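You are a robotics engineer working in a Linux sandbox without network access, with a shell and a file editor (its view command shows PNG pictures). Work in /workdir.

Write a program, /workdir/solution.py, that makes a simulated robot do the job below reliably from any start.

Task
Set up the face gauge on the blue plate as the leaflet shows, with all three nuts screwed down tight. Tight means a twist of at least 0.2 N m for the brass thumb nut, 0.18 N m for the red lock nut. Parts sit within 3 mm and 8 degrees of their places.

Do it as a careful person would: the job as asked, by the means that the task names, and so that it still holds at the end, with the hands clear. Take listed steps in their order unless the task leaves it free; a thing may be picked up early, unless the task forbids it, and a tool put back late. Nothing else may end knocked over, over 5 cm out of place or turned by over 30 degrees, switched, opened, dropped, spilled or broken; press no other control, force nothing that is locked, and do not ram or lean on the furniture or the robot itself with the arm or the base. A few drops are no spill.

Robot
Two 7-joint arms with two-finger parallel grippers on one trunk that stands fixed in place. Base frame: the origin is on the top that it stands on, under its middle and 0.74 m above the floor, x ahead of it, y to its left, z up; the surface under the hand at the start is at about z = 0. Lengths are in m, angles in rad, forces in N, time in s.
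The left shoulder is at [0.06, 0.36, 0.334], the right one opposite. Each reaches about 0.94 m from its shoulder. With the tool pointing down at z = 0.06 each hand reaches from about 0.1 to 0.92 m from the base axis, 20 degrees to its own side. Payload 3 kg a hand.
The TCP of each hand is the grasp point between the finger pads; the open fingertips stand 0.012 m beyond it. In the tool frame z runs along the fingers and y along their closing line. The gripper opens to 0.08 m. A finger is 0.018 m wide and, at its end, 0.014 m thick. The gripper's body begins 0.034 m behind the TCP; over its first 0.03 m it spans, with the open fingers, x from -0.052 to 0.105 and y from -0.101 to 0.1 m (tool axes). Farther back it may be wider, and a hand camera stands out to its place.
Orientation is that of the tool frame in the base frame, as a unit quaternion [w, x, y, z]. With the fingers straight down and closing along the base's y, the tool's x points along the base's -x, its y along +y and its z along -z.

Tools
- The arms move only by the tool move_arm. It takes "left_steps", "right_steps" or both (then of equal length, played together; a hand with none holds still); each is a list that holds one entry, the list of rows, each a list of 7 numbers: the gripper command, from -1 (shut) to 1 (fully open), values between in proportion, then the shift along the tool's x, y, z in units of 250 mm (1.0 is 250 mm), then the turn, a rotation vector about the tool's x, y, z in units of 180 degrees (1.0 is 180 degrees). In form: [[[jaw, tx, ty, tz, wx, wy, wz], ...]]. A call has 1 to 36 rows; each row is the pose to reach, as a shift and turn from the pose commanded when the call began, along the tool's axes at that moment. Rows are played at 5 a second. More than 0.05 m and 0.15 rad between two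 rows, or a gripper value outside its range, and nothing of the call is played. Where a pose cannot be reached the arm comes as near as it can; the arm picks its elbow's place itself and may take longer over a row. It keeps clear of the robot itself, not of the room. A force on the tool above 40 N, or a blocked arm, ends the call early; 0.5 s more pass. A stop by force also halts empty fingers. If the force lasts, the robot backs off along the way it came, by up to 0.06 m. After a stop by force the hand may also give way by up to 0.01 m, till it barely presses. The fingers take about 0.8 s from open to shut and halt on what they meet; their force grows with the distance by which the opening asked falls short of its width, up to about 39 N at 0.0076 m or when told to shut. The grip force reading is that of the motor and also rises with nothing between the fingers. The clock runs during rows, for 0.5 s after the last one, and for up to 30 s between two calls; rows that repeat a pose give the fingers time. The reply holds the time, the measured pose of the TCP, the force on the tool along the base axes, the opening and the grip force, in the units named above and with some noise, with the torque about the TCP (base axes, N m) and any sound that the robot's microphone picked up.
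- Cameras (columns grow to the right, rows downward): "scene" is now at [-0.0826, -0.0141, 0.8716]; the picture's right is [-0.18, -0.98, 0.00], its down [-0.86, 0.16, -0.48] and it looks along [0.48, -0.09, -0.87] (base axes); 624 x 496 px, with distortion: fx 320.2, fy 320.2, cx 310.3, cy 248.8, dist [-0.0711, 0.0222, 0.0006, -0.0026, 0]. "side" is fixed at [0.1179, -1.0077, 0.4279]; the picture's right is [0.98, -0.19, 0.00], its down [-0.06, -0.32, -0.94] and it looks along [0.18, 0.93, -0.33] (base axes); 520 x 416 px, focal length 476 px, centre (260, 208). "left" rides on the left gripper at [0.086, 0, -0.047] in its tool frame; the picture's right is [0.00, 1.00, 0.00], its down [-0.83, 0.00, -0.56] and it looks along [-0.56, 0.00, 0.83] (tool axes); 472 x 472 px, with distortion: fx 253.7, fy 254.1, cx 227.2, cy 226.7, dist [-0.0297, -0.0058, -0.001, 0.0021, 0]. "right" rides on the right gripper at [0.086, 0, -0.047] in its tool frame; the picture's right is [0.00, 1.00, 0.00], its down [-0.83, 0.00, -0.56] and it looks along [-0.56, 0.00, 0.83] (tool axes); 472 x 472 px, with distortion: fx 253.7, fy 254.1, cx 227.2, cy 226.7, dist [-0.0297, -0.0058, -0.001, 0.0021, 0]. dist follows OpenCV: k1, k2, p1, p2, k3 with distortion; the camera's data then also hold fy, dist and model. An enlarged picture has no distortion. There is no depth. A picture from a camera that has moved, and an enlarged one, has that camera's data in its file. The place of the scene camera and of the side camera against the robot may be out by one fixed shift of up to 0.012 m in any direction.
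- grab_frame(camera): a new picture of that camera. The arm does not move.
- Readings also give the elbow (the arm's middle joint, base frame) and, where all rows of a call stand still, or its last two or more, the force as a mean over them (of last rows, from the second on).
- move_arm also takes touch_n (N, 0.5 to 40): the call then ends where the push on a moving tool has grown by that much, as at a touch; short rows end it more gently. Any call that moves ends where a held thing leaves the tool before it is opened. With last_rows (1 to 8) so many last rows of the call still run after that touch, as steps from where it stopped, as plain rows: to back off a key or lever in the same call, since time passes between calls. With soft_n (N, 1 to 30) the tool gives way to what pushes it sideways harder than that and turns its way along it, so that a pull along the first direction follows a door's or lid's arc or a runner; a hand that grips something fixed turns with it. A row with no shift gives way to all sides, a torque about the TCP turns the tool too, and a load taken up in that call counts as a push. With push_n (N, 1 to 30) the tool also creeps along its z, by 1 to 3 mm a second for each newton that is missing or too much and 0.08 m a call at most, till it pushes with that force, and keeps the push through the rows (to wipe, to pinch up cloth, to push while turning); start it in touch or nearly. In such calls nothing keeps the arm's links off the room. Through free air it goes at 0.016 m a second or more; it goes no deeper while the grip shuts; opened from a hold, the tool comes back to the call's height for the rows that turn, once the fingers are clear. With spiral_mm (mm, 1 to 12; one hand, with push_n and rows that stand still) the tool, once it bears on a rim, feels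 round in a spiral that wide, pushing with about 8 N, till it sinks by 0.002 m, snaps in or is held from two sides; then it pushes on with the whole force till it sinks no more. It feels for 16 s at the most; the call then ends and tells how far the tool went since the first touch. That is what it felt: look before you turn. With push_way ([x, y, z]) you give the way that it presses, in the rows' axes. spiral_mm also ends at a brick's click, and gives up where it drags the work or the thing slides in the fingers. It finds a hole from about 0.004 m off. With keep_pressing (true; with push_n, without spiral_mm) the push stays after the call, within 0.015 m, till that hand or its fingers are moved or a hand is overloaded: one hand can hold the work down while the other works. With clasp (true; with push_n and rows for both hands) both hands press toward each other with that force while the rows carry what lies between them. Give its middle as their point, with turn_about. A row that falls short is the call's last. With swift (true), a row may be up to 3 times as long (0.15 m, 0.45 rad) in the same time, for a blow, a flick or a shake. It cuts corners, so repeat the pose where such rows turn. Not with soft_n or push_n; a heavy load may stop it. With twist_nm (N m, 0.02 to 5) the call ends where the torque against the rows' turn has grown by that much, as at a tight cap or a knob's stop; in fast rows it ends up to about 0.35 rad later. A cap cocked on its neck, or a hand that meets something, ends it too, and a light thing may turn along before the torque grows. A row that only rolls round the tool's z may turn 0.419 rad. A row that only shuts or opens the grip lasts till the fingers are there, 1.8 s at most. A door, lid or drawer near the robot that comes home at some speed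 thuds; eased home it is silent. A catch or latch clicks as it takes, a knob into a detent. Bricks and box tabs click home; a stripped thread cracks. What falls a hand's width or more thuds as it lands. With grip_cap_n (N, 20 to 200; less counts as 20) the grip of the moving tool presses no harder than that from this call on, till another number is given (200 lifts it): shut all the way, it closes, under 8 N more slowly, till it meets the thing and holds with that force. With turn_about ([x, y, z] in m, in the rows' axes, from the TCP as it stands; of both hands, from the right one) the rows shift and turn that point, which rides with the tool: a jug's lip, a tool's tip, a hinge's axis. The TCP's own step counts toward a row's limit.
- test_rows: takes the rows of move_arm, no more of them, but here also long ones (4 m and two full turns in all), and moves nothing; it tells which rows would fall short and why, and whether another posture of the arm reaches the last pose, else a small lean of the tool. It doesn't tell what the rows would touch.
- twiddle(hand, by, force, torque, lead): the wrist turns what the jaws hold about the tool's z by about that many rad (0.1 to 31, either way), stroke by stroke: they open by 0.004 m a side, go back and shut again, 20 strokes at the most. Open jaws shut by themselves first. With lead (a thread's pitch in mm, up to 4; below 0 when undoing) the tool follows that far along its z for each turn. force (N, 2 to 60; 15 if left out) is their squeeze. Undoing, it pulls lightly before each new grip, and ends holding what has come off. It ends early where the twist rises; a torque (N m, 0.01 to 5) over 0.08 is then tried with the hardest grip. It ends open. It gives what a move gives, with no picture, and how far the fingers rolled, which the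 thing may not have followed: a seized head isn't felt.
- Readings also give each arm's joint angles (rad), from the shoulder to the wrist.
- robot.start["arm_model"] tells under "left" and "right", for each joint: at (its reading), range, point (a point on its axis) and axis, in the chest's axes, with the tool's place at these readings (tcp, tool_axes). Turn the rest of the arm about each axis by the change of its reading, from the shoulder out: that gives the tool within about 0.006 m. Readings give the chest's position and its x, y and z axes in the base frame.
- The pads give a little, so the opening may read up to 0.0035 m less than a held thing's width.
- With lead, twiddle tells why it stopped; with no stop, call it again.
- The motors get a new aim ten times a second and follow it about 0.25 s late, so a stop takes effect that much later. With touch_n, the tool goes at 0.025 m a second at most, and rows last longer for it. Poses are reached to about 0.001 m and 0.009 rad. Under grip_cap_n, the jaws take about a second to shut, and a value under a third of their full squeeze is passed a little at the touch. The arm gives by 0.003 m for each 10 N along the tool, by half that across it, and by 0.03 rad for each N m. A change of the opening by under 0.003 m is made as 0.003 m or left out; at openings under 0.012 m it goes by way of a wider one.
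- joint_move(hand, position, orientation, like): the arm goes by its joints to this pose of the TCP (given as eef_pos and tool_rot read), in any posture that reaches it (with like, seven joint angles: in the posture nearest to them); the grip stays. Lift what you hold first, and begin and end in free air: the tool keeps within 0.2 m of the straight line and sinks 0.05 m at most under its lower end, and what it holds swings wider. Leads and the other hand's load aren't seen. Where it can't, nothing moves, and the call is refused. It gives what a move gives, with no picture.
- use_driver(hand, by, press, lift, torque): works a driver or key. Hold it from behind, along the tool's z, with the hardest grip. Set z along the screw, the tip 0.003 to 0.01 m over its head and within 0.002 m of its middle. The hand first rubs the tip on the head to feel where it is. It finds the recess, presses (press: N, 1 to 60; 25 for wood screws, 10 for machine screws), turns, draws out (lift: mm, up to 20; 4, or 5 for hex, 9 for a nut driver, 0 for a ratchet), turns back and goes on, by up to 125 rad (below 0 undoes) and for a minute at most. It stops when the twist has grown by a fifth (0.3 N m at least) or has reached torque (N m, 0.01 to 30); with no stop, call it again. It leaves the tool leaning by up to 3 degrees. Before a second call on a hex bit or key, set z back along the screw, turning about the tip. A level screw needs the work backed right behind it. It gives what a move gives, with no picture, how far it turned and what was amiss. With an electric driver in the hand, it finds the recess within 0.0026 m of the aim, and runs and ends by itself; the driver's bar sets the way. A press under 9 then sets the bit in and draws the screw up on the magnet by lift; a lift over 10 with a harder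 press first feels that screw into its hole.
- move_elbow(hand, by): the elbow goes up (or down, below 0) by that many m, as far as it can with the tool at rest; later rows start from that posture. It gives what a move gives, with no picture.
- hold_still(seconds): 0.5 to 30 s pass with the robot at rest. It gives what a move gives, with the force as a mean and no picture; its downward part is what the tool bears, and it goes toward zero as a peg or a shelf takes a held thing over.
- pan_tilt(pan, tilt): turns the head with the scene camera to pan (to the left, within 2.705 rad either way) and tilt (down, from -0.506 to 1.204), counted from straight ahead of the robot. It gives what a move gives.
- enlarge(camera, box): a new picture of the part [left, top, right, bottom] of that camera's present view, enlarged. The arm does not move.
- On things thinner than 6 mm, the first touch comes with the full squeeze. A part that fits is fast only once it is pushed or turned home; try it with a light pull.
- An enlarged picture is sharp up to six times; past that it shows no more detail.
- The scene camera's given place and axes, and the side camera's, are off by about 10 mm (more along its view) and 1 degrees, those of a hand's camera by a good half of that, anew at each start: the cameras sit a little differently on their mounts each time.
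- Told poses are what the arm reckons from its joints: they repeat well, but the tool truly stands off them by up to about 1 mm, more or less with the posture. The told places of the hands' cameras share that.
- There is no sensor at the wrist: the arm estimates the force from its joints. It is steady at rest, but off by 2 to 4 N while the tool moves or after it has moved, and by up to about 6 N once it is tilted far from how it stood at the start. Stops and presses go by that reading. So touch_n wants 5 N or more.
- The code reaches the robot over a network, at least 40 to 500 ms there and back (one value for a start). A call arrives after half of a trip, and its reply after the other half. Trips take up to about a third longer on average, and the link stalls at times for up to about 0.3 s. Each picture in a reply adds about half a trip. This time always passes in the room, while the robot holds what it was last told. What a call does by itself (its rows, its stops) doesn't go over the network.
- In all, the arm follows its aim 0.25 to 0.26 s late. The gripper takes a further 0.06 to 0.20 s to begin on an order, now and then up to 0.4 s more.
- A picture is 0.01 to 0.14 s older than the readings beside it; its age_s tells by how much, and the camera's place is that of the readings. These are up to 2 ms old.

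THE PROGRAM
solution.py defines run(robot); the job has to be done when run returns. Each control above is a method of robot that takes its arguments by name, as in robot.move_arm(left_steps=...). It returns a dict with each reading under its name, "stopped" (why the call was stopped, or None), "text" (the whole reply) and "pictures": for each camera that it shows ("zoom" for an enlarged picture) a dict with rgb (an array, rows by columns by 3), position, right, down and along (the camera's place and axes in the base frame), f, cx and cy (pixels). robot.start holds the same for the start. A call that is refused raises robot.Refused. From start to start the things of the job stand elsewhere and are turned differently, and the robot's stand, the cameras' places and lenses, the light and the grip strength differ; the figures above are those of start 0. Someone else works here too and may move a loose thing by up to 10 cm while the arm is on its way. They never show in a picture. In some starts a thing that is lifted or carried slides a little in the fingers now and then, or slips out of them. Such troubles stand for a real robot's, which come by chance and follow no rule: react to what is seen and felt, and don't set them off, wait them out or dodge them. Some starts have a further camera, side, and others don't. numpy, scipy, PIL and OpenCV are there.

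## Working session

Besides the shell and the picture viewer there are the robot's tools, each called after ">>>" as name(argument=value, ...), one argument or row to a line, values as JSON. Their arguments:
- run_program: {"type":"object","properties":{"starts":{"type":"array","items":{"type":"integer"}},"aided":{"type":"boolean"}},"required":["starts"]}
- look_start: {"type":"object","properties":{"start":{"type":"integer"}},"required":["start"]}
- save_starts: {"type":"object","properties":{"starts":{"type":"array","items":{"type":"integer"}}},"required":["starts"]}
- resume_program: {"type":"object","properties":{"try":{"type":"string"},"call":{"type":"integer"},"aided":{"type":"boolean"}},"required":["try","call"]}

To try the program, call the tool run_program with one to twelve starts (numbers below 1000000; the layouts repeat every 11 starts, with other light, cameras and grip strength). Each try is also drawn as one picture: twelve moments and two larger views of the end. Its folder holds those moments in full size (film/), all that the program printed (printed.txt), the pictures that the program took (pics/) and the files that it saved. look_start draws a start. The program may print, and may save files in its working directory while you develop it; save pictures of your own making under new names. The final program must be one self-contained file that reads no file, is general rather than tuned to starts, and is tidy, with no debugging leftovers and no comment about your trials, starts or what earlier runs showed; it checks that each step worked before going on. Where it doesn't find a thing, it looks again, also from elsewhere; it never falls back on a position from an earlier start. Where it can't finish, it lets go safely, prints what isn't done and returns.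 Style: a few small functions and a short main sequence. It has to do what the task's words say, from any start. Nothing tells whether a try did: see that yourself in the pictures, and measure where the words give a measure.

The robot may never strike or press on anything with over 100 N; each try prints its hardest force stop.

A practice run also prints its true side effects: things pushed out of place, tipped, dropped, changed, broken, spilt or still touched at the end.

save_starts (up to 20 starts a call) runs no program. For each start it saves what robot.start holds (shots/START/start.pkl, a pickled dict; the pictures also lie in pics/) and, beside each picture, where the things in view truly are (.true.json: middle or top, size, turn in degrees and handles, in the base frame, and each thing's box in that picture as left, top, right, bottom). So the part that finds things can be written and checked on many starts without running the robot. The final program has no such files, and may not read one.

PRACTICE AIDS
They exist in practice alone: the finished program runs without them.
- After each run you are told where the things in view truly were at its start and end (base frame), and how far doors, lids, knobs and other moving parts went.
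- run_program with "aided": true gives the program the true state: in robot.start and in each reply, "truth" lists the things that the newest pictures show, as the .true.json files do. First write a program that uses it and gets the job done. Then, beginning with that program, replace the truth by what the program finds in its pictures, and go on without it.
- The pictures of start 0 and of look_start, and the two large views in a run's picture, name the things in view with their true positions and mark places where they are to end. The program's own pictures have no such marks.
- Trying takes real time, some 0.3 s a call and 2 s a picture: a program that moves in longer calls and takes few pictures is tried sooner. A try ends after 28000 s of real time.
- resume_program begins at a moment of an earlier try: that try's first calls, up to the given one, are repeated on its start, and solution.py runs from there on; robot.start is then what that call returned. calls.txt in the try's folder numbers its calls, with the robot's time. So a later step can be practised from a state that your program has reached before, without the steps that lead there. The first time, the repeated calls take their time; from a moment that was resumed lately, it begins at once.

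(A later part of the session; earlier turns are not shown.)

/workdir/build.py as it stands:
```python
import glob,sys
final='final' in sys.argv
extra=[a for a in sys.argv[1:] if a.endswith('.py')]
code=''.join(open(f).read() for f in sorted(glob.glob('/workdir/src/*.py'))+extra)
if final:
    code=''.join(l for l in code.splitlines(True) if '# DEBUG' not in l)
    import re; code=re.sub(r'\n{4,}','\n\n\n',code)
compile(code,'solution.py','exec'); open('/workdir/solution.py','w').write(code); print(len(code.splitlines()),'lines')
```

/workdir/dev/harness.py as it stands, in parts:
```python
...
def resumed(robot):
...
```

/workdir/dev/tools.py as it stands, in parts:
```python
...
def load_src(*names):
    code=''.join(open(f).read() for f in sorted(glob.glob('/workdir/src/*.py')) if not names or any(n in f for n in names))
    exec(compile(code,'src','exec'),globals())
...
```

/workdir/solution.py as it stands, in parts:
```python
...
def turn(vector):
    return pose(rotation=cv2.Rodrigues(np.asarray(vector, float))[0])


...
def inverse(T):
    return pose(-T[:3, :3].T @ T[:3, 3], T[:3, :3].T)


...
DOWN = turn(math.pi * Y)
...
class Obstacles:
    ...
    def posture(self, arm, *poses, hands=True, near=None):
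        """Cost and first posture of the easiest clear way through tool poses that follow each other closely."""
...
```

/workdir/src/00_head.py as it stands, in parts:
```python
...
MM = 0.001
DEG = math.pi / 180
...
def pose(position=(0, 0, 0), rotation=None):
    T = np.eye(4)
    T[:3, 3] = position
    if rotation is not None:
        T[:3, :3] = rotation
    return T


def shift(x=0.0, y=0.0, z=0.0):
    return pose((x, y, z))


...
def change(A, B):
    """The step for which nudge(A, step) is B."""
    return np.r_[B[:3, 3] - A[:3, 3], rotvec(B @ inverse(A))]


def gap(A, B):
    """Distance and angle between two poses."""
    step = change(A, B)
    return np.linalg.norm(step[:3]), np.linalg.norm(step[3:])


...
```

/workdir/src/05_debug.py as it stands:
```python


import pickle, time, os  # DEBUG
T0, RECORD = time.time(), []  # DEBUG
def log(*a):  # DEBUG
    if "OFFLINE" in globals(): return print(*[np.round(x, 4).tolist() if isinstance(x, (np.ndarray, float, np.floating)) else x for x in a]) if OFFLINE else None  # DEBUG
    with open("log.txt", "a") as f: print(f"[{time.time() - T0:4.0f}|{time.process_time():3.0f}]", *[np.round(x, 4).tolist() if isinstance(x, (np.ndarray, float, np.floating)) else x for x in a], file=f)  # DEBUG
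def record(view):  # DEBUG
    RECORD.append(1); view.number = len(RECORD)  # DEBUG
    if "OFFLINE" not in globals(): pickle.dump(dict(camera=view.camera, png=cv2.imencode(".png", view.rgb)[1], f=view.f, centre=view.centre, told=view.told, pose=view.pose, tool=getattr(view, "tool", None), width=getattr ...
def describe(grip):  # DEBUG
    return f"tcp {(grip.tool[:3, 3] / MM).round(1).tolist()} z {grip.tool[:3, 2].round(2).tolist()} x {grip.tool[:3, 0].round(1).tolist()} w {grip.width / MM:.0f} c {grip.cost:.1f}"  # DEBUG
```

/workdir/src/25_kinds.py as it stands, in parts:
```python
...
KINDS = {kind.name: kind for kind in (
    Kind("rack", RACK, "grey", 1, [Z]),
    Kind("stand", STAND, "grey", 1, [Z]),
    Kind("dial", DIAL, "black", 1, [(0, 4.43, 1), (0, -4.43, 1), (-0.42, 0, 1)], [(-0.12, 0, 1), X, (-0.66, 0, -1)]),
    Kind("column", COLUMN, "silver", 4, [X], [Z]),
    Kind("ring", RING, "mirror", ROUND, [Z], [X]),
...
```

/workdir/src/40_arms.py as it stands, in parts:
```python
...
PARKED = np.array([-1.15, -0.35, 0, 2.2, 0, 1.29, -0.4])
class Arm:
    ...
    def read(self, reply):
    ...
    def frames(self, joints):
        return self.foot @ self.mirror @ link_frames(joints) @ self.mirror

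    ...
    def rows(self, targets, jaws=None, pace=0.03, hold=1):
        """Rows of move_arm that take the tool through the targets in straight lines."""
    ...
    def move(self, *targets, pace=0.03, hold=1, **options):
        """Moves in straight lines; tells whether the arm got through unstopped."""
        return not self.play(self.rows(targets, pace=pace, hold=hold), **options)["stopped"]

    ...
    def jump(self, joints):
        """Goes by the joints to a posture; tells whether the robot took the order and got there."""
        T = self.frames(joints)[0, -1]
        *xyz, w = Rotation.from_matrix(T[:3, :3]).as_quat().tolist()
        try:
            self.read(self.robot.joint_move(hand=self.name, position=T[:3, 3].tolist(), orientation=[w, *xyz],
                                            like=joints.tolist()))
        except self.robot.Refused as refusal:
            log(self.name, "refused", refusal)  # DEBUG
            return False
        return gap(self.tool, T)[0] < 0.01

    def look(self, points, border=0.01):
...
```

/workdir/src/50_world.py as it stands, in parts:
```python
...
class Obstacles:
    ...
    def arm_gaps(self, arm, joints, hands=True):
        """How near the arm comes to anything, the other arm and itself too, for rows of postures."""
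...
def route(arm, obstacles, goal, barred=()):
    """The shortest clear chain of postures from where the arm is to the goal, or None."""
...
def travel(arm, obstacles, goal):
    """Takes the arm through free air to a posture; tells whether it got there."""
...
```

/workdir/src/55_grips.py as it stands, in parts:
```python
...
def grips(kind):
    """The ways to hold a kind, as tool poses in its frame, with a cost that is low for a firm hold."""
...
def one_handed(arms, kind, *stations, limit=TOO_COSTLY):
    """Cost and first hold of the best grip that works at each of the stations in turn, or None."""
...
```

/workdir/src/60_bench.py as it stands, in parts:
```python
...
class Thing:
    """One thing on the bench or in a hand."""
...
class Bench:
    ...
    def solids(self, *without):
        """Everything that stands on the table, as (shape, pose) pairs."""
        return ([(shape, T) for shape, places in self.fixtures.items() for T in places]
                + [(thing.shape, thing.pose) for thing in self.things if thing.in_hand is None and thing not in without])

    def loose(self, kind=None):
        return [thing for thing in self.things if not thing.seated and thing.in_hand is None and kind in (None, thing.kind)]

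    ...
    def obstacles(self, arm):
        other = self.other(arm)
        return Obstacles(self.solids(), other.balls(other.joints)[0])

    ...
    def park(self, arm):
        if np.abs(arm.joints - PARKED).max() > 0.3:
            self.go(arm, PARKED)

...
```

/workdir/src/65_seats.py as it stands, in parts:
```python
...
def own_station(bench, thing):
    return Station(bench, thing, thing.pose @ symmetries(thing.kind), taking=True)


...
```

View /workdir/runs/013_start10/film.png

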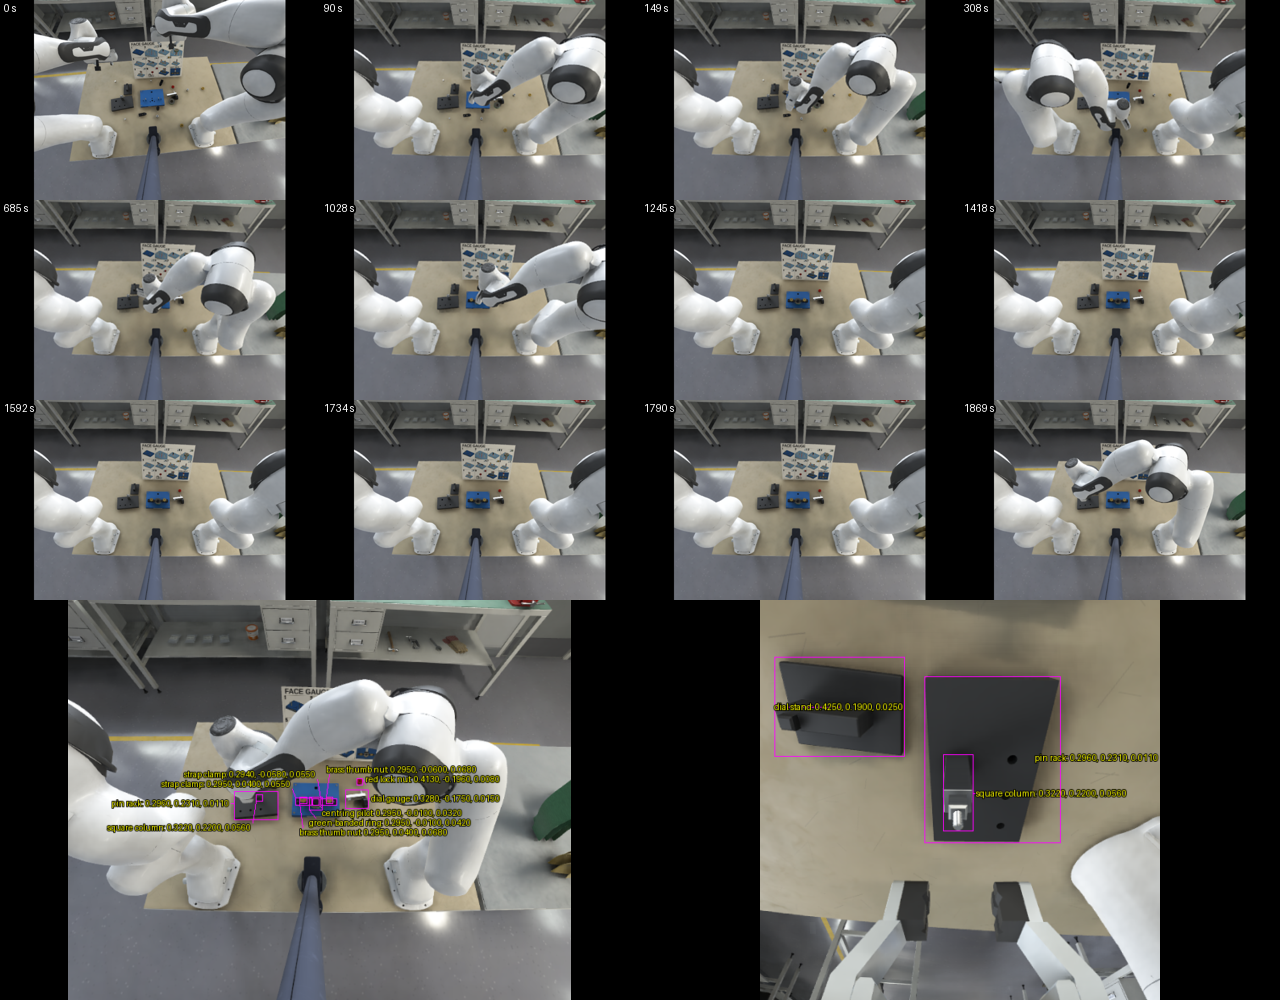

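```bash
cd /workdir && grep -v "found " runs/013_start10/log.txt | sed -n '150,290p' | grep -v "direct\|relay" | cut -c1-330; grep twiddle runs/013_start10/log.txt | sed -n 3p
```

```text
[1077|139] hold brass nut [0.1596, -0.2101, 0.0078] left tcp [-0.0, 0.0, 16.5] z [0.0, 0.0, -1.0] x [-1.0, 0.0, -0.0] w 26 c 1.5 0.173 0.008
[1084|139] inspect 50 brass nut [0.77, 0.77, 0.49, 0.37] [-0.1406, 0.2941, -0.28] [-0.0, -0.0, 1.0]
[1098|144] in None [0.49, -0.34, 0.51, -0.03, 0.11, -0.21]
[1099|144] closed left 25.2 of 26.2 39.8 [-0.3, -0.6, 1.6]
[1101|144] TROUBLE the brass nut is not in the fingers
[1138|170] shift aside brass nut
[1138|170] hold brass nut [0.2005, -0.28, 0.0075] left tcp [-1.9, 0.0, 16.2] z [0.26, 0.0, -0.97] x [-1.0, 0.0, -0.3] w 26 c 1.5 0.613 0.008
[1152|170] inspect 52 brass nut [0.64, 0.67, 0.62, 0.44] [-0.0154, -1.3538, 0.0159] [0.0, -0.0, -1.0]
[1161|173] in None [-0.2, 0.05, -0.51, -0.16, 0.07, 0.07]
[1162|173] closed left 24.8 of 26.2 39.7 [-0.4, -0.7, 2.2]
[1166|173] in hand 53 brass nut 0.653 1 [-0.41, -0.02, 0.2, -0.04, 0.22, 0.03]
[1173|173] lowered True [1.19, 0.1, 2.23] [0.1, 0.2, 2.8]
[1183|181] hold brass nut [0.2212, -0.2999, 0.0103] left tcp [1.9, 0.0, 2.8] z [-0.26, 0.0, 0.97] x [1.0, 0.0, 0.3] w 26 c 1.3 0.4665 0.008
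[1189|181] inspect 54 brass nut [0.67, 0.66, 0.61, 0.44] [2.0844, 1.9874, -0.0309] [0.0, -0.0, -1.0]
[1197|187] cannot left
[1197|187] TROUBLE the hand did not get to the brass nut
[1203|192] hold brass nut [0.2233, -0.2979, 0.0102] left tcp [0.0, 0.0, 4.5] z [-0.0, 0.0, 1.0] x [1.0, 0.0, 0.0] w 26 c 1.3 0.5236 0.008
[1214|199] hold brass nut [0.2233, -0.2979, 0.0102] left tcp [0.0, 0.0, 4.5] z [-0.0, 0.0, 1.0] x [1.0, 0.0, 0.0] w 26 c 1.3 0.6972 0.008
[1225|205] hold brass nut [0.2233, -0.2979, 0.0102] left tcp [0.0, 0.0, 4.5] z [-0.0, 0.0, 1.0] x [1.0, 0.0, 0.0] w 26 c 1.3 0.8178 0.008
[1239|213] hold brass nut [0.2233, -0.2979, 0.0102] left tcp [0.0, 0.0, 4.5] z [-0.0, 0.0, 1.0] x [1.0, 0.0, 0.0] w 26 c 1.3 1.4824 0.008
[1250|219] hold brass nut [0.2233, -0.2979, 0.0102] left tcp [0.0, 0.0, 4.5] z [-0.0, 0.0, 1.0] x [1.0, 0.0, 0.0] w 26 c 1.3 2.4937 0.008
[1263|226] hold brass nut [0.2233, -0.2979, 0.0102] left tcp [0.0, 0.0, 4.5] z [-0.0, 0.0, 1.0] x [1.0, 0.0, 0.0] w 26 c 1.3 2.7538 0.008
[1274|232] hold brass nut [0.2233, -0.2979, 0.0102] left tcp [0.0, 0.0, 4.5] z [-0.0, 0.0, 1.0] x [1.0, 0.0, 0.0] w 26 c 1.3 3.4426 0.008
[1286|240] hold brass nut [0.2233, -0.2979, 0.0102] left tcp [0.0, 0.0, 2.5] z [-0.0, 0.0, 1.0] x [1.0, 0.0, 0.0] w 26 c 1.3 5.703 0.008
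[1286|241] left no route
[1294|249] hold brass nut [0.2233, -0.2979, 0.0102] left tcp [1.9, 0.0, 2.8] z [-0.26, 0.0, 0.97] x [1.0, 0.0, 0.3] w 26 c 1.3 0.6209 0.008
[1304|249] inspect 55 brass nut [0.72, 0.64, 0.65, 0.39] [-1.3062, 0.8993, -0.0182] [0.0, -0.0, -1.0]
[1319|256] in None [0.22, -0.07, -0.48, 0.04, -0.03, -0.41]
[1320|256] closed left 24.5 of 26.2 40.0 [0.8, -0.8, 2.5]
[1323|256] deliver None tcp [0.7, -1.9, 3.2] z [-0.07, 0.25, 0.97] x [0.3, -0.9, 0.3] w 26 c 0.0
[1325|256] in hand 56 brass nut 0.6757 37 [-2.32, 0.38, 3.34, -0.02, -0.06, 0.01]
[1329|260] hand over tcp [1.2, -5.0, 0.6] z [-0.07, 0.25, 0.97] x [0.3, -0.9, 0.3] w 26 c 0.0 tcp [4.0, 0.0, 13.5] z [0.0, 0.0, -1.0] x [-1.0, 0.0, -0.0] w 26 c 2.3
[1343|262] in hand 57 brass nut 0.6883 1 [0.12, 0.02, 0.05, 0.16, 0.33, -0.03]
[1353|263] offered 58 0.7845 [-0.1, 0.14, -0.37, 0.07, -0.02, -0.12]
[1358|263] in None [-0.05, -0.56, 0.2, -0.08, 0.0, -0.34]
[1360|263] closed right 25.2 of 26.2 40.0 [-5.2, 4.6, 0.5]
[1371|267] deliver 1.4389 tcp [4.1, -0.1, 14.2] z [-0.0, -0.0, -1.0] x [-1.0, 0.0, 0.0] w 26 c 0.0
[1383|267] plate 59 0.8055 [-0.32, 0.01, 0.26, -0.01, -0.03, 0.0]
[1386|267] in hand 60 brass nut 0.6827 1 [-0.06, -0.05, 0.12, 0.19, 0.14, -0.02]
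[1392|267] lowered True [0.05, 0.04, 7.32] [-2.7, 0.7, 2.1]
[1451|267] twiddle None [-2.09, -3.34, 3.4] [-1.4, 0.9, 1.8] [0.841, 0.122, 0.058, 2.777, -0.031, 0.237, 1.829] ['t: 1100.1', 'fingers rolled: 17.628', 'strokes: 7'] 0.0396
[1510|267] twiddle None [-1.79, -3.44, 0.1] [-3.0, 0.4, 2.0] [0.801, 0.134, 0.089, 2.77, -0.077, 0.244, 1.868] ['t: 1161.7', 'fingers rolled: 15.708', 'strokes: 6'] 0.0403
[1565|267] twiddle the twist at the wrist rose to the torque asked for [-1.89, -3.34, -1.0] [-1.3, -0.5, 1.9] [0.656, 0.141, 0.22, 2.77, -0.105, 0.237, 1.082] ['t: 1199.0', 'fingers rolled: 5.376', 'strokes: 4', 'stopped: the twist at the wrist rose to the torque asked for'] 0.04
[1571|267] seated 61 0.7805 [-0.01, 0.3, -0.11, 0.0, 0.01, 0.19] t 1203.9
[1571|267] STATE brass nut 497
[1572|268] hold column [0.3219, 0.2198, 0.0557] right tcp [-0.0, 0.0, 55.5] z [0.0, 0.0, -1.0] x [-1.0, 0.0, -0.0] w 20 c 1.0 0.645 0.008
[1577|269] inspect 62 column [] None None
[1577|269] TROUBLE the column is not where it was seen
[1610|282] hold column [0.322, 0.2198, 0.0557] right tcp [-0.0, 0.0, 55.5] z [0.0, 0.0, -1.0] x [-1.0, 0.0, -0.0] w 20 c 1.0 0.8126 0.008
[1637|283] inspect 64 column [] None None
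[1637|283] TROUBLE the column is not where it was seen
[1669|296] hold column [0.322, 0.2198, 0.0557] right tcp [-0.0, 0.0, 55.5] z [0.0, 0.0, -1.0] x [-1.0, 0.0, -0.0] w 20 c 1.0 0.8135 0.008
[1694|297] inspect 66 column [] None None
[1694|297] TROUBLE the column is not where it was seen
[1729|310] hold column [0.322, 0.2198, 0.0557] right tcp [-0.0, 0.0, 55.5] z [0.0, 0.0, -1.0] x [-1.0, 0.0, -0.0] w 20 c 1.0 0.8131 0.008
[1751|311] inspect 68 column [] None None
[1751|311] TROUBLE the column is not where it was seen
[1786|325] hold column [0.3219, 0.2198, 0.0557] right tcp [-0.0, 0.0, 55.5] z [0.0, 0.0, -1.0] x [-1.0, 0.0, -0.0] w 20 c 1.0 0.8124 0.008
[1811|326] inspect 70 column [0.25] [2.3095, -13.1777, 16.9815] [0.0, 0.0, 1.0]
[1811|326] TROUBLE the column is not where it was seen
[1844|341] hold column [0.3219, 0.2198, 0.0557] right tcp [-0.0, 0.0, 55.5] z [0.0, 0.0, -1.0] x [-1.0, 0.0, -0.0] w 20 c 1.0 0.8121 0.008
[1869|342] inspect 72 column [0.24, 0.32] [1.1353, -13.2225, 14.7592] [-0.03, 0.02, 1.0]
[1869|342] TROUBLE the column is not where it was seen
[1903|355] hold column [0.322, 0.2198, 0.0557] right tcp [-0.0, 0.0, 55.5] z [0.0, 0.0, -1.0] x [-1.0, 0.0, -0.0] w 20 c 1.0 0.8121 0.008
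[1922|356] inspect 74 column [] None None
[1922|356] TROUBLE the column is not where it was seen
[1953|370] hold column [0.322, 0.2198, 0.0557] right tcp [-0.0, 0.0, 55.5] z [0.0, 0.0, -1.0] x [-1.0, 0.0, -0.0] w 20 c 1.0 0.812 0.008
[1971|371] inspect 76 column [] None None
[1971|371] TROUBLE the column is not where it was seen
[1997|384] hold column [0.3219, 0.2198, 0.0557] right tcp [-0.0, 0.0, 55.5] z [0.0, 0.0, -1.0] x [-1.0, 0.0, -0.0] w 20 c 1.0 0.8124 0.008
[2011|385] inspect 78 column [0.24, 0.29] [1.4319, -12.2934, 13.648] [-0.01, -0.04, 1.0]
[2011|385] TROUBLE the column is not where it was seen
[2040|399] hold column [0.322, 0.2198, 0.0557] right tcp [-0.0, 0.0, 55.5] z [0.0, 0.0, -1.0] x [-1.0, 0.0, -0.0] w 20 c 1.0 0.8132 0.008
[2054|400] inspect 80 column [0.26, 0.33] [1.0613, -13.7159, 15.03] [0.03, -0.02, 1.0]
[2054|400] TROUBLE the column is not where it was seen
[2082|413] hold column [0.322, 0.2198, 0.0557] right tcp [-0.0, 0.0, 55.5] z [0.0, 0.0, -1.0] x [-1.0, 0.0, -0.0] w 20 c 1.0 0.8117 0.008
[2098|414] inspect 82 column [] None None
[2098|414] TROUBLE the column is not where it was seen
[2122|427] hold column [0.3219, 0.2198, 0.0557] right tcp [-0.0, 0.0, 55.5] z [0.0, 0.0, -1.0] x [-1.0, 0.0, -0.0] w 20 c 1.0 0.8121 0.008
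[2134|428] inspect 84 column [] None None
[2134|428] TROUBLE the column is not where it was seen
[2162|441] hold column [0.322, 0.2198, 0.0557] right tcp [-0.0, 0.0, 55.5] z [0.0, 0.0, -1.0] x [-1.0, 0.0, -0.0] w 20 c 1.0 0.8116 0.008
[2177|442] inspect 86 column [0.26] [2.1032, -14.3672, 16.9776] [0.0, -0.0, 1.0]
[2177|442] TROUBLE the column is not where it was seen
[2203|454] hold column [0.322, 0.2198, 0.0557] right tcp [-0.0, 0.0, 55.5] z [0.0, 0.0, -1.0] x [-1.0, 0.0, -0.0] w 20 c 1.0 0.8123 0.008
[2220|455] inspect 88 column [0.25] [2.1567, -14.2476, 16.9786] [0.0, -0.0, 1.0]
[2220|455] TROUBLE the column is not where it was seen
[2248|469] hold column [0.322, 0.2198, 0.0557] right tcp [-0.0, 0.0, 55.5] z [0.0, 0.0, -1.0] x [-1.0, 0.0, -0.0] w 20 c 1.0 0.8123 0.008
[2267|470] inspect 90 column [] None None
[2267|470] TROUBLE the column is not where it was seen
[2295|483] hold column [0.322, 0.2198, 0.0557] right tcp [-0.0, 0.0, 55.5] z [0.0, 0.0, -1.0] x [-1.0, 0.0, -0.0] w 20 c 1.0 0.8124 0.008
[2310|484] inspect 92 column [0.24] [2.3024, -13.2706, 16.9842] [-0.0, -0.0, 1.0]
[2310|484] TROUBLE the column is not where it was seen
[2336|497] hold column [0.322, 0.2198, 0.0557] right tcp [-0.0, 0.0, 55.5] z [0.0, 0.0, -1.0] x [-1.0, 0.0, -0.0] w 20 c 1.0 0.8123 0.008
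[2357|498] inspect 94 column [0.24, 0.29] [1.4911, -12.7183, 14.0745] [-0.02, -0.04, 1.0]
[2357|498] TROUBLE the column is not where it was seen
[ 971|113] twiddle the twist at the wrist rose to the torque asked for [-0.18, -0.14, 0.73] [-1.6, 0.6, 1.6] [1.365, 0.288, -0.286, 2.513, 0.197, 0.349, 1.204] ['t: 684.6', 'fingers rolled: 5.114', 'strokes: 4', 'stopped: the twist at the wrist rose to the torque asked for'] 0.0389
```

```bash
cd /workdir && sed -n '300,345p' runs/013_start10/calls.txt | cut -c1-200; tail -3 runs/013_start10/log.txt | cut -c1-200
```

```text
300 460.8 s enlarge
301 466.4 s joint_move
302 467.8 s joint_move
303 469.9 s joint_move
304 475.1 s joint_move
305 476.4 s joint_move
306 477.6 s joint_move
307 486.8 s joint_move
308 488.9 s joint_move
309 490.1 s move_arm
310 491.2 s hold_still
311 491.2 s enlarge
312 495.1 s test_rows
313 497.8 s move_arm
314 500.4 s move_arm
315 501.6 s move_arm
316 502.8 s move_arm
317 504.1 s move_arm
318 510.2 s joint_move
319 511.3 s move_arm
320 512.4 s hold_still
321 512.5 s enlarge
322 513.6 s hold_still
323 513.7 s enlarge
324 514.8 s move_arm
325 515.7 s move_arm
326 516.7 s move_arm
327 517.7 s move_arm
328 518.7 s move_arm
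329 520.2 s move_arm
330 584.7 s twiddle
331 647.3 s twiddle
332 684.6 s twiddle
333 685.8 s move_arm
334 687.0 s move_arm
335 688.3 s move_arm
336 689.4 s hold_still
337 689.5 s enlarge
338 697.9 s joint_move
339 700.1 s joint_move
340 704.1 s joint_move
341 706.0 s joint_move
342 708.3 s joint_move
343 709.5 s joint_move
344 715.0 s joint_move
345 716.3 s joint_move
[2678|599] hold column [0.3219, 0.2198, 0.0557] right tcp [-0.0, 0.0, 55.5] z [0.0, 0.0, -1.0] x [-1.0, 0.0, -0.0] w 20 c 1.0 0.813 0.008
[2698|600] inspect 108 column [0.26, 0.33] [1.22, -13.1652, 15.0082] [-0.03, 0.02, 1.0]
[2698|600] TROUBLE the column is not where it was seen
```

```bash
cd /workdir
cat dev/mkstate.py; python - <<'E'
import re
s=open('src/40_arms.py').read()
s=s.replace("""        return gap(self.tool, T)[0] < 0.01
""","""        if gap(self.tool, T)[0] > 0.003 or self.reply["stopped"] or np.abs(self.joints - joints).max() > 0.15: log(self.name, "jump short", self.reply["stopped"], (change(T, self.tool) / [MM, MM, MM, DEG, DEG, DEG]).round(1), joints.round(2), self.joints.round(2), brief(self.reply))  # DEBUG
        return gap(self.tool, T)[0] < 0.01
""")
open('src/40_arms.py','w').write(s)
s=open('src/05_debug.py').read()
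s+='''def brief(reply):  # DEBUG
    return [l for l in reply["text"].split("\\n") if not l.startswith(("left_", "right_", "chest", "head", "t: ", "left joints", "right joints"))]  # DEBUG
'''
open('src/05_debug.py','w').write(s)
E
cat > dev/exp4.py <<'E'

def run(robot):
    start = dict(robot.start)
    bench, steps = resumed(robot)
    for arm in bench.arms:
        arm.move(shift(z=max(0, 0.42 - arm.tool[2, 3])) @ arm.tool, pace=0.04)
    for arm in bench.arms: bench.park(arm)
    left, right = bench.arms
    for x, y in ((0.0785, -0.2154), (0.2233, -0.2979)):
        thing = Thing(KINDS["brass nut"], shift(x, y, 0))
        st = own_station(bench, thing); st.covers = bench.solids()
        hold = st.hold(left, grips(thing.kind)[0])
        log("hold", hold.cost, hold.joints, hold.tool[:3, 0])
        log("ok", travel(left, bench.obstacles(left), hold.joints))
        log(left.reply["text"])
        T = left.frames(hold.joints)[0, -1]
        log(robot.test_rows(left_steps=[left.rows([T, T @ shift(z=0.06)], hold=0)])["text"])
        robot.grab_frame(camera="scene")
        bench.park(left)
    log(str(robot.start.get("truth"))[:3000])
E
python dev/mkstate.py runs/013_start10 34; python build.py dev/harness.py dev/state.py dev/exp4.py
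```

```text
# python dev/mkstate.py RUNDIR CALL -> dev/state.py
import sys,pickle,base64
s=pickle.load(open(f'runs/{sys.argv[1]}/state_{sys.argv[2]}.pkl','rb'))
if 'start' not in s:
    st=pickle.load(open('shots/0/start.pkl','rb')); s['start']={k:st[k] for k in ('arm_model','chest position')}; s['calls']=int(sys.argv[2])
    s['lens']={a:{k:st['pictures'][a][k] for k in ('f','cx','cy')} for a in ('left','right')}
open('dev/state.py','w').write('\nSTATE = %r\n'%base64.b64encode(pickle.dumps(s)).decode())
1965 linesTraceback (most recent call last):
  File "/workdir/dev/mkstate.py", line 3, in <module>
    s=pickle.load(open(f'runs/{sys.argv[1]}/state_{sys.argv[2]}.pkl','rb'))
                  ~~~~^^^^^^^^^^^^^^^^^^^^^^^^^^^^^^^^^^^^^^^^^^^^^^^^^^^^
FileNotFoundError: [Errno 2] No such file or directory: 'runs/runs/013_start10/state_34.pkl'
```

>>> run_program(
  starts=[10],
  aided=true,
)

```text
start 10: the program crashed; ended at 9 s after 4 calls; force stops 0; side effects: none; picture: runs/014_start10/film.png
truly, at the start (base frame, m): rest button middle [0.506, 0.297, 0.012], turned -49.0 degrees; rest button middle [0.162, 0.204, 0.012], turned 112.0 degrees; rest button middle [0.484, -0.012, 0.012], turned -146.0 degrees; centring pilot middle [0.221, -0.048, 0.025], turned 146.0 degrees; green-banded ring middle [0.279, -0.166, 0.008], turned -37.0 degrees; riser sleeve middle [0.163, -0.038, 0.014], turned -172.0 degrees; strap clamp middle [0.192, 0.073, 0.006], turned 98.0 degrees; riser sleeve middle [0.369, -0.315, 0.014], turned -35.0 degrees; strap clamp middle [0.464, -0.1, 0.006], turned -26.0 degrees; square column middle [0.322, 0.22, 0.056], turned -83.0 degrees; dial gauge middle [0.328, -0.175, 0.015], turned 8.0 degrees;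 brass thumb nut middle [0.377, -0.457, 0.008], turned 137.0 degrees; brass thumb nut middle [0.078, -0.215, 0.008], turned -57.0 degrees; red lock nut middle [0.413, -0.196, 0.008], turned 17.0 degrees; dial stand middle [0.425, 0.19, 0.025], turned -90.0 degrees; leaflet middle [0.62, -0.082, 0.133], turned -91.0 degrees
truly, at the end (base frame, m): rest button middle [0.506, 0.297, 0.012], turned -49.0 degrees; rest button middle [0.162, 0.204, 0.012], turned 112.0 degrees; rest button middle [0.484, -0.012, 0.012], turned -146.0 degrees; centring pilot middle [0.221, -0.048, 0.025], turned 146.0 degrees; green-banded ring middle [0.279, -0.166, 0.008], turned -37.0 degrees; riser sleeve middle [0.163, -0.038, 0.014], turned -172.0 degrees; strap clamp middle [0.192, 0.073, 0.006], turned 98.0 degrees; riser sleeve middle [0.369, -0.315, 0.014], turned -35.0 degrees; strap clamp middle [0.464, -0.1, 0.006], turned -26.0 degrees; square column middle [0.322, 0.22, 0.056], turned -83.0 degrees; dial gauge middle [0.328, -0.175, 0.015], turned 8.0 degrees; brass thumb nut middle [0.377, -0.457, 0.008], turned 137.0 degrees; brass thumb nut middle [0.078, -0.215, 0.008], turned -57.0 degrees; red lock nut middle [0.413, -0.196, 0.008], turned 17.0 degrees
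Traceback (most recent call last):
  File "solution.py", line 1958, in run
    log("hold", hold.cost, hold.joints, hold.tool[:3, 0])
                ^^^^^^^^^
AttributeError: 'NoneType' object has no attribute 'cost'
```

```bash
cd /workdir && cat > dev/exp4.py <<'E'

def run(robot):
    bench, steps = resumed(robot)
    for arm in bench.arms:
        arm.move(shift(z=max(0, 0.42 - arm.tool[2, 3])) @ arm.tool, pace=0.04)
    for arm in bench.arms: bench.park(arm)
    left, right = bench.arms
    thing = min(bench.loose(KINDS["brass nut"]), key=lambda t: t.pose[0, 3])
    for x, y in ((0.0785, -0.2154), (0.2233, -0.2979)):
        thing.pose = shift(x, y, 0)
        hold = own_station(bench, thing).hold(left, grips(thing.kind)[0])
        log("hold", hold.cost, hold.joints, hold.tool[:3, 0])
        log("ok", travel(left, bench.obstacles(left), hold.joints))
        log(left.reply["text"])
        T = left.frames(hold.joints)[0, -1]
        log(robot.test_rows(left_steps=[left.rows([T, T @ shift(z=0.06)], hold=0)])["text"])
        robot.grab_frame(camera="scene")
        bench.park(left)
    log(str(robot.start.get("truth"))[:1500])
E
python dev/mkstate.py 013_start10 34 && python build.py dev/harness.py dev/state.py dev/exp4.py
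```

```text
1964 lines
```

>>> run_program(
  starts=[10],
  aided=true,
)

```text
start 10: the program crashed; ended at 9 s after 4 calls; force stops 0; side effects: none; picture: runs/015_start10/film.png
truly, at the start (base frame, m): rest button middle [0.506, 0.297, 0.012], turned -49.0 degrees; rest button middle [0.162, 0.204, 0.012], turned 112.0 degrees; rest button middle [0.484, -0.012, 0.012], turned -146.0 degrees; centring pilot middle [0.221, -0.048, 0.025], turned 146.0 degrees; green-banded ring middle [0.279, -0.166, 0.008], turned -37.0 degrees; riser sleeve middle [0.163, -0.038, 0.014], turned -172.0 degrees; strap clamp middle [0.192, 0.073, 0.006], turned 98.0 degrees; riser sleeve middle [0.369, -0.315, 0.014], turned -35.0 degrees; strap clamp middle [0.464, -0.1, 0.006], turned -26.0 degrees; square column middle [0.322, 0.22, 0.056], turned -83.0 degrees; dial gauge middle [0.328, -0.175, 0.015], turned 8.0 degrees; brass thumb nut middle [0.377, -0.457, 0.008], turned 137.0 degrees; brass thumb nut middle [0.078, -0.215, 0.008], turned -57.0 degrees; red lock nut middle [0.413, -0.196, 0.008], turned 17.0 degrees; dial stand middle [0.425, 0.19, 0.025], turned -90.0 degrees; leaflet middle [0.62, -0.082, 0.133], turned -91.0 degrees
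truly, at the end (base frame, m): rest button middle [0.506, 0.297, 0.012], turned -49.0 degrees; rest button middle [0.162, 0.204, 0.012], turned 112.0 degrees; rest button middle [0.484, -0.012, 0.012], turned -146.0 degrees; centring pilot middle [0.221, -0.048, 0.025], turned 146.0 degrees; green-banded ring middle [0.279, -0.166, 0.008], turned -37.0 degrees; riser sleeve middle [0.163, -0.038, 0.014], turned -172.0 degrees; strap clamp middle [0.192, 0.073, 0.006], turned 98.0 degrees; riser sleeve middle [0.369, -0.315, 0.014], turned -35.0 degrees; strap clamp middle [0.464, -0.1, 0.006], turned -26.0 degrees; square column middle [0.322, 0.22, 0.056], turned -83.0 degrees; dial gauge middle [0.328, -0.175, 0.015], turned 8.0 degrees; brass thumb nut middle [0.377, -0.457, 0.008], turned 137.0 degrees; brass thumb nut middle [0.078, -0.215, 0.008], turned -57.0 degrees; red lock nut middle [0.413, -0.196, 0.008], turned 17.0 degrees
Traceback (most recent call last):
  File "solution.py", line 1957, in run
    log("hold", hold.cost, hold.joints, hold.tool[:3, 0])
                ^^^^^^^^^
AttributeError: 'NoneType' object has no attribute 'cost'
```

```bash
cd /workdir && export OMP_NUM_THREADS=1 && sed -i 's/hold = own_station(bench, thing).hold(left, grips(thing.kind)\[0\])/hold = one_handed([left], thing.kind, own_station(bench, thing))[1]/' dev/exp4.py && python build.py dev/harness.py dev/state.py dev/exp4.py && cat > dev/t22.py <<'E'
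exec(open('/workdir/dev/tools.py').read()); load_src(); exec(open('dev/harness.py').read()); exec(open('dev/state.py').read())
class R: pass
r=R(); r.start=pickle.load(open('shots/0/start.pkl','rb'))
bench,steps=resumed(r); left,right=bench.arms
for a in bench.arms: a.joints=PARKED
thing = min(bench.loose(KINDS["brass nut"]), key=lambda t: t.pose[0, 3])
for x, y in ((0.0785, -0.2154), (0.2233, -0.2979)):
    thing.pose = shift(x, y, 0)
    hold = one_handed([left], thing.kind, own_station(bench, thing))[1]
    print(hold.cost, hold.joints.round(2), hold.tool[:3,0].round(2), bench.obstacles(left).arm_gaps(left, hold.joints))
    print(route(left,bench.obstacles(left),hold.joints))
E
python dev/t22.py
```

```text
1964 lines
0.6474680786486822 [ 1.32  0.47  0.21  2.12 -0.18  0.57 -0.44] [ 0.5   0.87 -0.  ] [0.01852189]
[array([ 0.19021702,  0.07849882,  0.41111491,  2.06618904, -0.10668741,
        1.01145592, -0.43539816]), array([ 1.32073801,  0.46681854,  0.21161125,  2.12094531, -0.17610586,
        0.5698917 , -0.43539816])]
0.6938936615941356 [ 1.02  0.73  0.35  1.68 -0.33  0.79 -0.84] [ 0.71  0.71 -0.  ] [0.00799537]
[array([ 0.33495861,  0.26569882,  0.15147196,  1.76978763, -0.15030959,
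        1.13180761, -0.73539816]), array([ 1.02403225,  0.73477608,  0.34607523,  1.67817819, -0.32716789,
        0.78616792, -0.83539816])]
```

>>> run_program(
  starts=[10],
  aided=true,
)

```text
start 10: the program ran to its end; ended at 34 s after 25 calls; force stops 0; side effects: none; picture: runs/016_start10/film.png
truly, at the start (base frame, m): rest button middle [0.506, 0.297, 0.012], turned -49.0 degrees; rest button middle [0.162, 0.204, 0.012], turned 112.0 degrees; rest button middle [0.484, -0.012, 0.012], turned -146.0 degrees; centring pilot middle [0.221, -0.048, 0.025], turned 146.0 degrees; green-banded ring middle [0.279, -0.166, 0.008], turned -37.0 degrees; riser sleeve middle [0.163, -0.038, 0.014], turned -172.0 degrees; strap clamp middle [0.192, 0.073, 0.006], turned 98.0 degrees; riser sleeve middle [0.369, -0.315, 0.014], turned -35.0 degrees; strap clamp middle [0.464, -0.1, 0.006], turned -26.0 degrees; square column middle [0.322, 0.22, 0.056], turned -83.0 degrees; dial gauge middle [0.328, -0.175, 0.015], turned 8.0 degrees; brass thumb nut middle [0.377, -0.457, 0.008], turned 137.0 degrees; brass thumb nut middle [0.078, -0.215, 0.008], turned -57.0 degrees; red lock nut middle [0.413, -0.196, 0.008], turned 17.0 degrees; dial stand middle [0.425, 0.19, 0.025], turned -90.0 degrees; leaflet middle [0.62, -0.082, 0.133], turned -91.0 degrees
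truly, at the end (base frame, m): rest button middle [0.506, 0.297, 0.012], turned -49.0 degrees; rest button middle [0.162, 0.204, 0.012], turned 112.0 degrees; rest button middle [0.484, -0.012, 0.012], turned -146.0 degrees; centring pilot middle [0.221, -0.048, 0.025], turned 146.0 degrees; green-banded ring middle [0.279, -0.166, 0.008], turned -37.0 degrees; riser sleeve middle [0.163, -0.038, 0.014], turned -172.0 degrees; strap clamp middle [0.192, 0.073, 0.006], turned 98.0 degrees; riser sleeve middle [0.369, -0.315, 0.014], turned -35.0 degrees; strap clamp middle [0.464, -0.1, 0.006], turned -26.0 degrees; square column middle [0.322, 0.22, 0.056], turned -83.0 degrees; dial gauge middle [0.328, -0.175, 0.015], turned 8.0 degrees; brass thumb nut middle [0.377, -0.457, 0.008], turned 137.0 degrees; brass thumb nut middle [0.078, -0.215, 0.008], turned -57.0 degrees; red lock nut middle [0.413, -0.196, 0.008], turned 17.0 degrees
```

```bash
cd /workdir && cut -c1-420 runs/016_start10/log.txt | grep -v "^left_\|^right_\|^chest\|^head"; tail -1 runs/016_start10/log.txt | cut -c1-1500
```

```text
[  12|  2] hold 0.6471 [1.3207, 0.4668, 0.2116, 2.1209, -0.1761, 0.5699, -0.4354] [0.5, 0.866, -0.0]
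[  17|  2] left refused it found no way there; nothing moved
[  20|  3] left refused it found no way there; nothing moved
[  21|  3] left refused it found no way there; nothing moved
[  23|  3] left refused it found no way there; nothing moved
[  23|  3] ok False
[  23|  3] t: 17.5
[  24|  3] left hand would fall short: row 18, 19, 20 (row 18: the arm would meet the robot's body; short by 0.015 m and 0.017 rad; no clear posture reaches the last pose from here; it does with the tool turned by [-0.262, -0.07, 0.0] rad about the base axes)
[  29|  4] hold 0.6927 [1.024, 0.7348, 0.3461, 1.6782, -0.3272, 0.7862, -0.8354] [0.7071, 0.7071, -0.0]
[  34|  4] left refused it found no way there; nothing moved
[  35|  5] left refused it found no way there; nothing moved
[  37|  5] left refused it found no way there; nothing moved
[  37|  5] left refused it found no way there; nothing moved
[  37|  5] ok False
[  37|  5] t: 28.1
[  38|  5] left hand would fall short: row 9, 10, 11 (row 9: the arm would meet the other arm; short by 0.029 m and 0.035 rad; another posture of the arm reaches the last pose)
[  43|  6] [{'name': 'rest button', 'centre': [0.506, 0.297, 0.012], 'size': [0.012, 0.012, 0.024], 'yaw': -49.0, 'tilt': 0, 'foot_top_z': [0.0, 0.024]}, {'name': 'rest button', 'centre': [0.162, 0.204, 0.012], 'size': [0.012, 0.012, 0.024], 'yaw': 112.0, 'tilt': 0, 'foot_top_z': [0.0, 0.024]}, {'name': 'rest button', 'centre': [0.484, -0.012, 0.012], 'size': [0.012, 0.012, 0.024], 'yaw': -146.0, 'tilt': 0, 'foot_top
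[  43|  6] [{'name': 'rest button', 'centre': [0.506, 0.297, 0.012], 'size': [0.012, 0.012, 0.024], 'yaw': -49.0, 'tilt': 0, 'foot_top_z': [0.0, 0.024]}, {'name': 'rest button', 'centre': [0.162, 0.204, 0.012], 'size': [0.012, 0.012, 0.024], 'yaw': 112.0, 'tilt': 0, 'foot_top_z': [0.0, 0.024]}, {'name': 'rest button', 'centre': [0.484, -0.012, 0.012], 'size': [0.012, 0.012, 0.024], 'yaw': -146.0, 'tilt': 0, 'foot_top_z': [0.0, 0.024]}, {'name': 'centring pilot', 'centre': [0.221, -0.048, 0.025], 'size': [0.025, 0.025, 0.049], 'yaw': 146.0, 'tilt': 0, 'foot_top_z': [0.0, 0.049]}, {'name': 'green-banded ring', 'centre': [0.279, -0.166, 0.008], 'size': [0.052, 0.052, 0.015], 'yaw': -37.0, 'tilt': 0, 'foot_top_z': [0.0, 0.015]}, {'name': 'riser sleeve', 'centre': [0.163, -0.038, 0.014], 'size': [0.018, 0.018, 0.027], 'yaw': -172.0, 'tilt': 0, 'foot_top_z': [0.0, 0.027]}, {'name': 'strap clamp', 'centre': [0.192, 0.073, 0.006], 'size': [0.06, 0.022, 0.011], 'yaw': 98.0, 'tilt': 0, 'foot_top_z': [0.0, 0.011]}, {'name': 'riser sleeve', 'centre': [0.369, -0.315, 0.014], 'size': [0.018, 0.018, 0.027], 'yaw': -35.0, 'tilt': 0, 'foot_top_z': [0.0, 0.027]}, {'name': 'strap clamp', 'centre': [0.464, -0.1, 0.006], 'size': [0.06, 0.022, 0.011], 'yaw': -26.0, 'tilt': 0, 'foot_top_z': [0.0, 0.011]}, {'name': 'square column', 'centre': [0.322, 0.22, 0.056], 'size': [0.02, 0.02, 0.101], 'yaw': -83.0, 'tilt': 0, 'foot_top_z': [0.005, 0.106]}, {'name': 'dial gauge', 'centre': [0.328, -0.175, 0.01
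```

```bash
cd /workdir && export OMP_NUM_THREADS=1 && cat > dev/exp5.py <<'E'

def run(robot):
    import re
    bench, steps = resumed(robot)
    for arm in bench.arms:
        arm.move(shift(z=max(0, 0.42 - arm.tool[2, 3])) @ arm.tool, pace=0.04)
    for arm in bench.arms: bench.park(arm)
    arm = bench.arms[0]; out = []
    for yaw in range(-180, 180, 45):
        R0 = turn(yaw * DEG * Z) @ DOWN
        found = bench.obstacles(arm).posture(arm, shift(0.3, 0.1, 0.25) @ R0)
        if not found or not travel(arm, bench.obstacles(arm), found[1]): log("skip", yaw); continue
        for (centre, direction), z, tilt in itertools.product((((0, 0), 0), ((0, 0), 70), ((0.06, -0.36), 45), ((0.06, -0.36), 85), ((0.06, 0.36), -30), ((0.06, 0.36), -90)), (0.015, 0.1), (0, 35)):
            d = np.array([math.cos(direction * DEG), math.sin(direction * DEG), 0])
            R = turn(tilt * DEG * np.cross(Z, d)) @ R0
            ds = np.linspace(0.26, 0.056, 35)
            poses = [pose(np.r_[centre, z] + r * d) @ R for r in ds]
            rows = [[0.0, *(s[:3] / 0.25).tolist(), *(s[3:] / math.pi).tolist()] for s in (change(np.eye(4), inverse(arm.tool) @ T) for T in poses)]
            try: text = robot.test_rows(left_steps=[rows])["text"]
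            except robot.Refused as e: text = "refused " + str(e)
            out.append(dict(yaw=yaw, centre=centre, direction=direction, z=z, tilt=tilt, poses=poses, ds=ds, text=text, joints=arm.joints))
    pickle.dump(out, open("guard.pkl", "wb"))
E
python build.py dev/harness.py dev/state.py dev/exp5.py && python -m py_compile solution.py
```

```text
1967 lines
```

>>> run_program(
  starts=[10],
  aided=true,
)

```text
start 10: the program ran to its end; ended at 47 s after 205 calls; force stops 0; side effects: none; picture: runs/017_start10/film.png
truly, at the start (base frame, m): rest button middle [0.506, 0.297, 0.012], turned -49.0 degrees; rest button middle [0.162, 0.204, 0.012], turned 112.0 degrees; rest button middle [0.484, -0.012, 0.012], turned -146.0 degrees; centring pilot middle [0.221, -0.048, 0.025], turned 146.0 degrees; green-banded ring middle [0.279, -0.166, 0.008], turned -37.0 degrees; riser sleeve middle [0.163, -0.038, 0.014], turned -172.0 degrees; strap clamp middle [0.192, 0.073, 0.006], turned 98.0 degrees; riser sleeve middle [0.369, -0.315, 0.014], turned -35.0 degrees; strap clamp middle [0.464, -0.1, 0.006], turned -26.0 degrees; square column middle [0.322, 0.22, 0.056], turned -83.0 degrees; dial gauge middle [0.328, -0.175, 0.015], turned 8.0 degrees; brass thumb nut middle [0.377, -0.457, 0.008], turned 137.0 degrees; brass thumb nut middle [0.078, -0.215, 0.008], turned -57.0 degrees; red lock nut middle [0.413, -0.196, 0.008], turned 17.0 degrees; dial stand middle [0.425, 0.19, 0.025], turned -90.0 degrees; leaflet middle [0.62, -0.082, 0.133], turned -91.0 degrees
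truly, at the end (base frame, m): rest button middle [0.506, 0.297, 0.012], turned -49.0 degrees; rest button middle [0.162, 0.204, 0.012], turned 112.0 degrees; rest button middle [0.484, -0.012, 0.012], turned -146.0 degrees; centring pilot middle [0.221, -0.048, 0.025], turned 146.0 degrees; green-banded ring middle [0.279, -0.166, 0.008], turned -37.0 degrees; riser sleeve middle [0.163, -0.038, 0.014], turned -172.0 degrees; strap clamp middle [0.192, 0.073, 0.006], turned 98.0 degrees; riser sleeve middle [0.369, -0.315, 0.014], turned -35.0 degrees; strap clamp middle [0.464, -0.1, 0.006], turned -26.0 degrees; square column middle [0.322, 0.22, 0.056], turned -83.0 degrees; dial gauge middle [0.328, -0.175, 0.015], turned 8.0 degrees; brass thumb nut middle [0.377, -0.457, 0.008], turned 137.0 degrees; brass thumb nut middle [0.078, -0.215, 0.008], turned -57.0 degrees; red lock nut middle [0.413, -0.196, 0.008], turned 17.0 degrees; pin rack middle [0.296, 0.231, 0.011], turned -83.0 degrees; dial stand middle [0.425, 0.19, 0.025], turned -90.0 degrees
```

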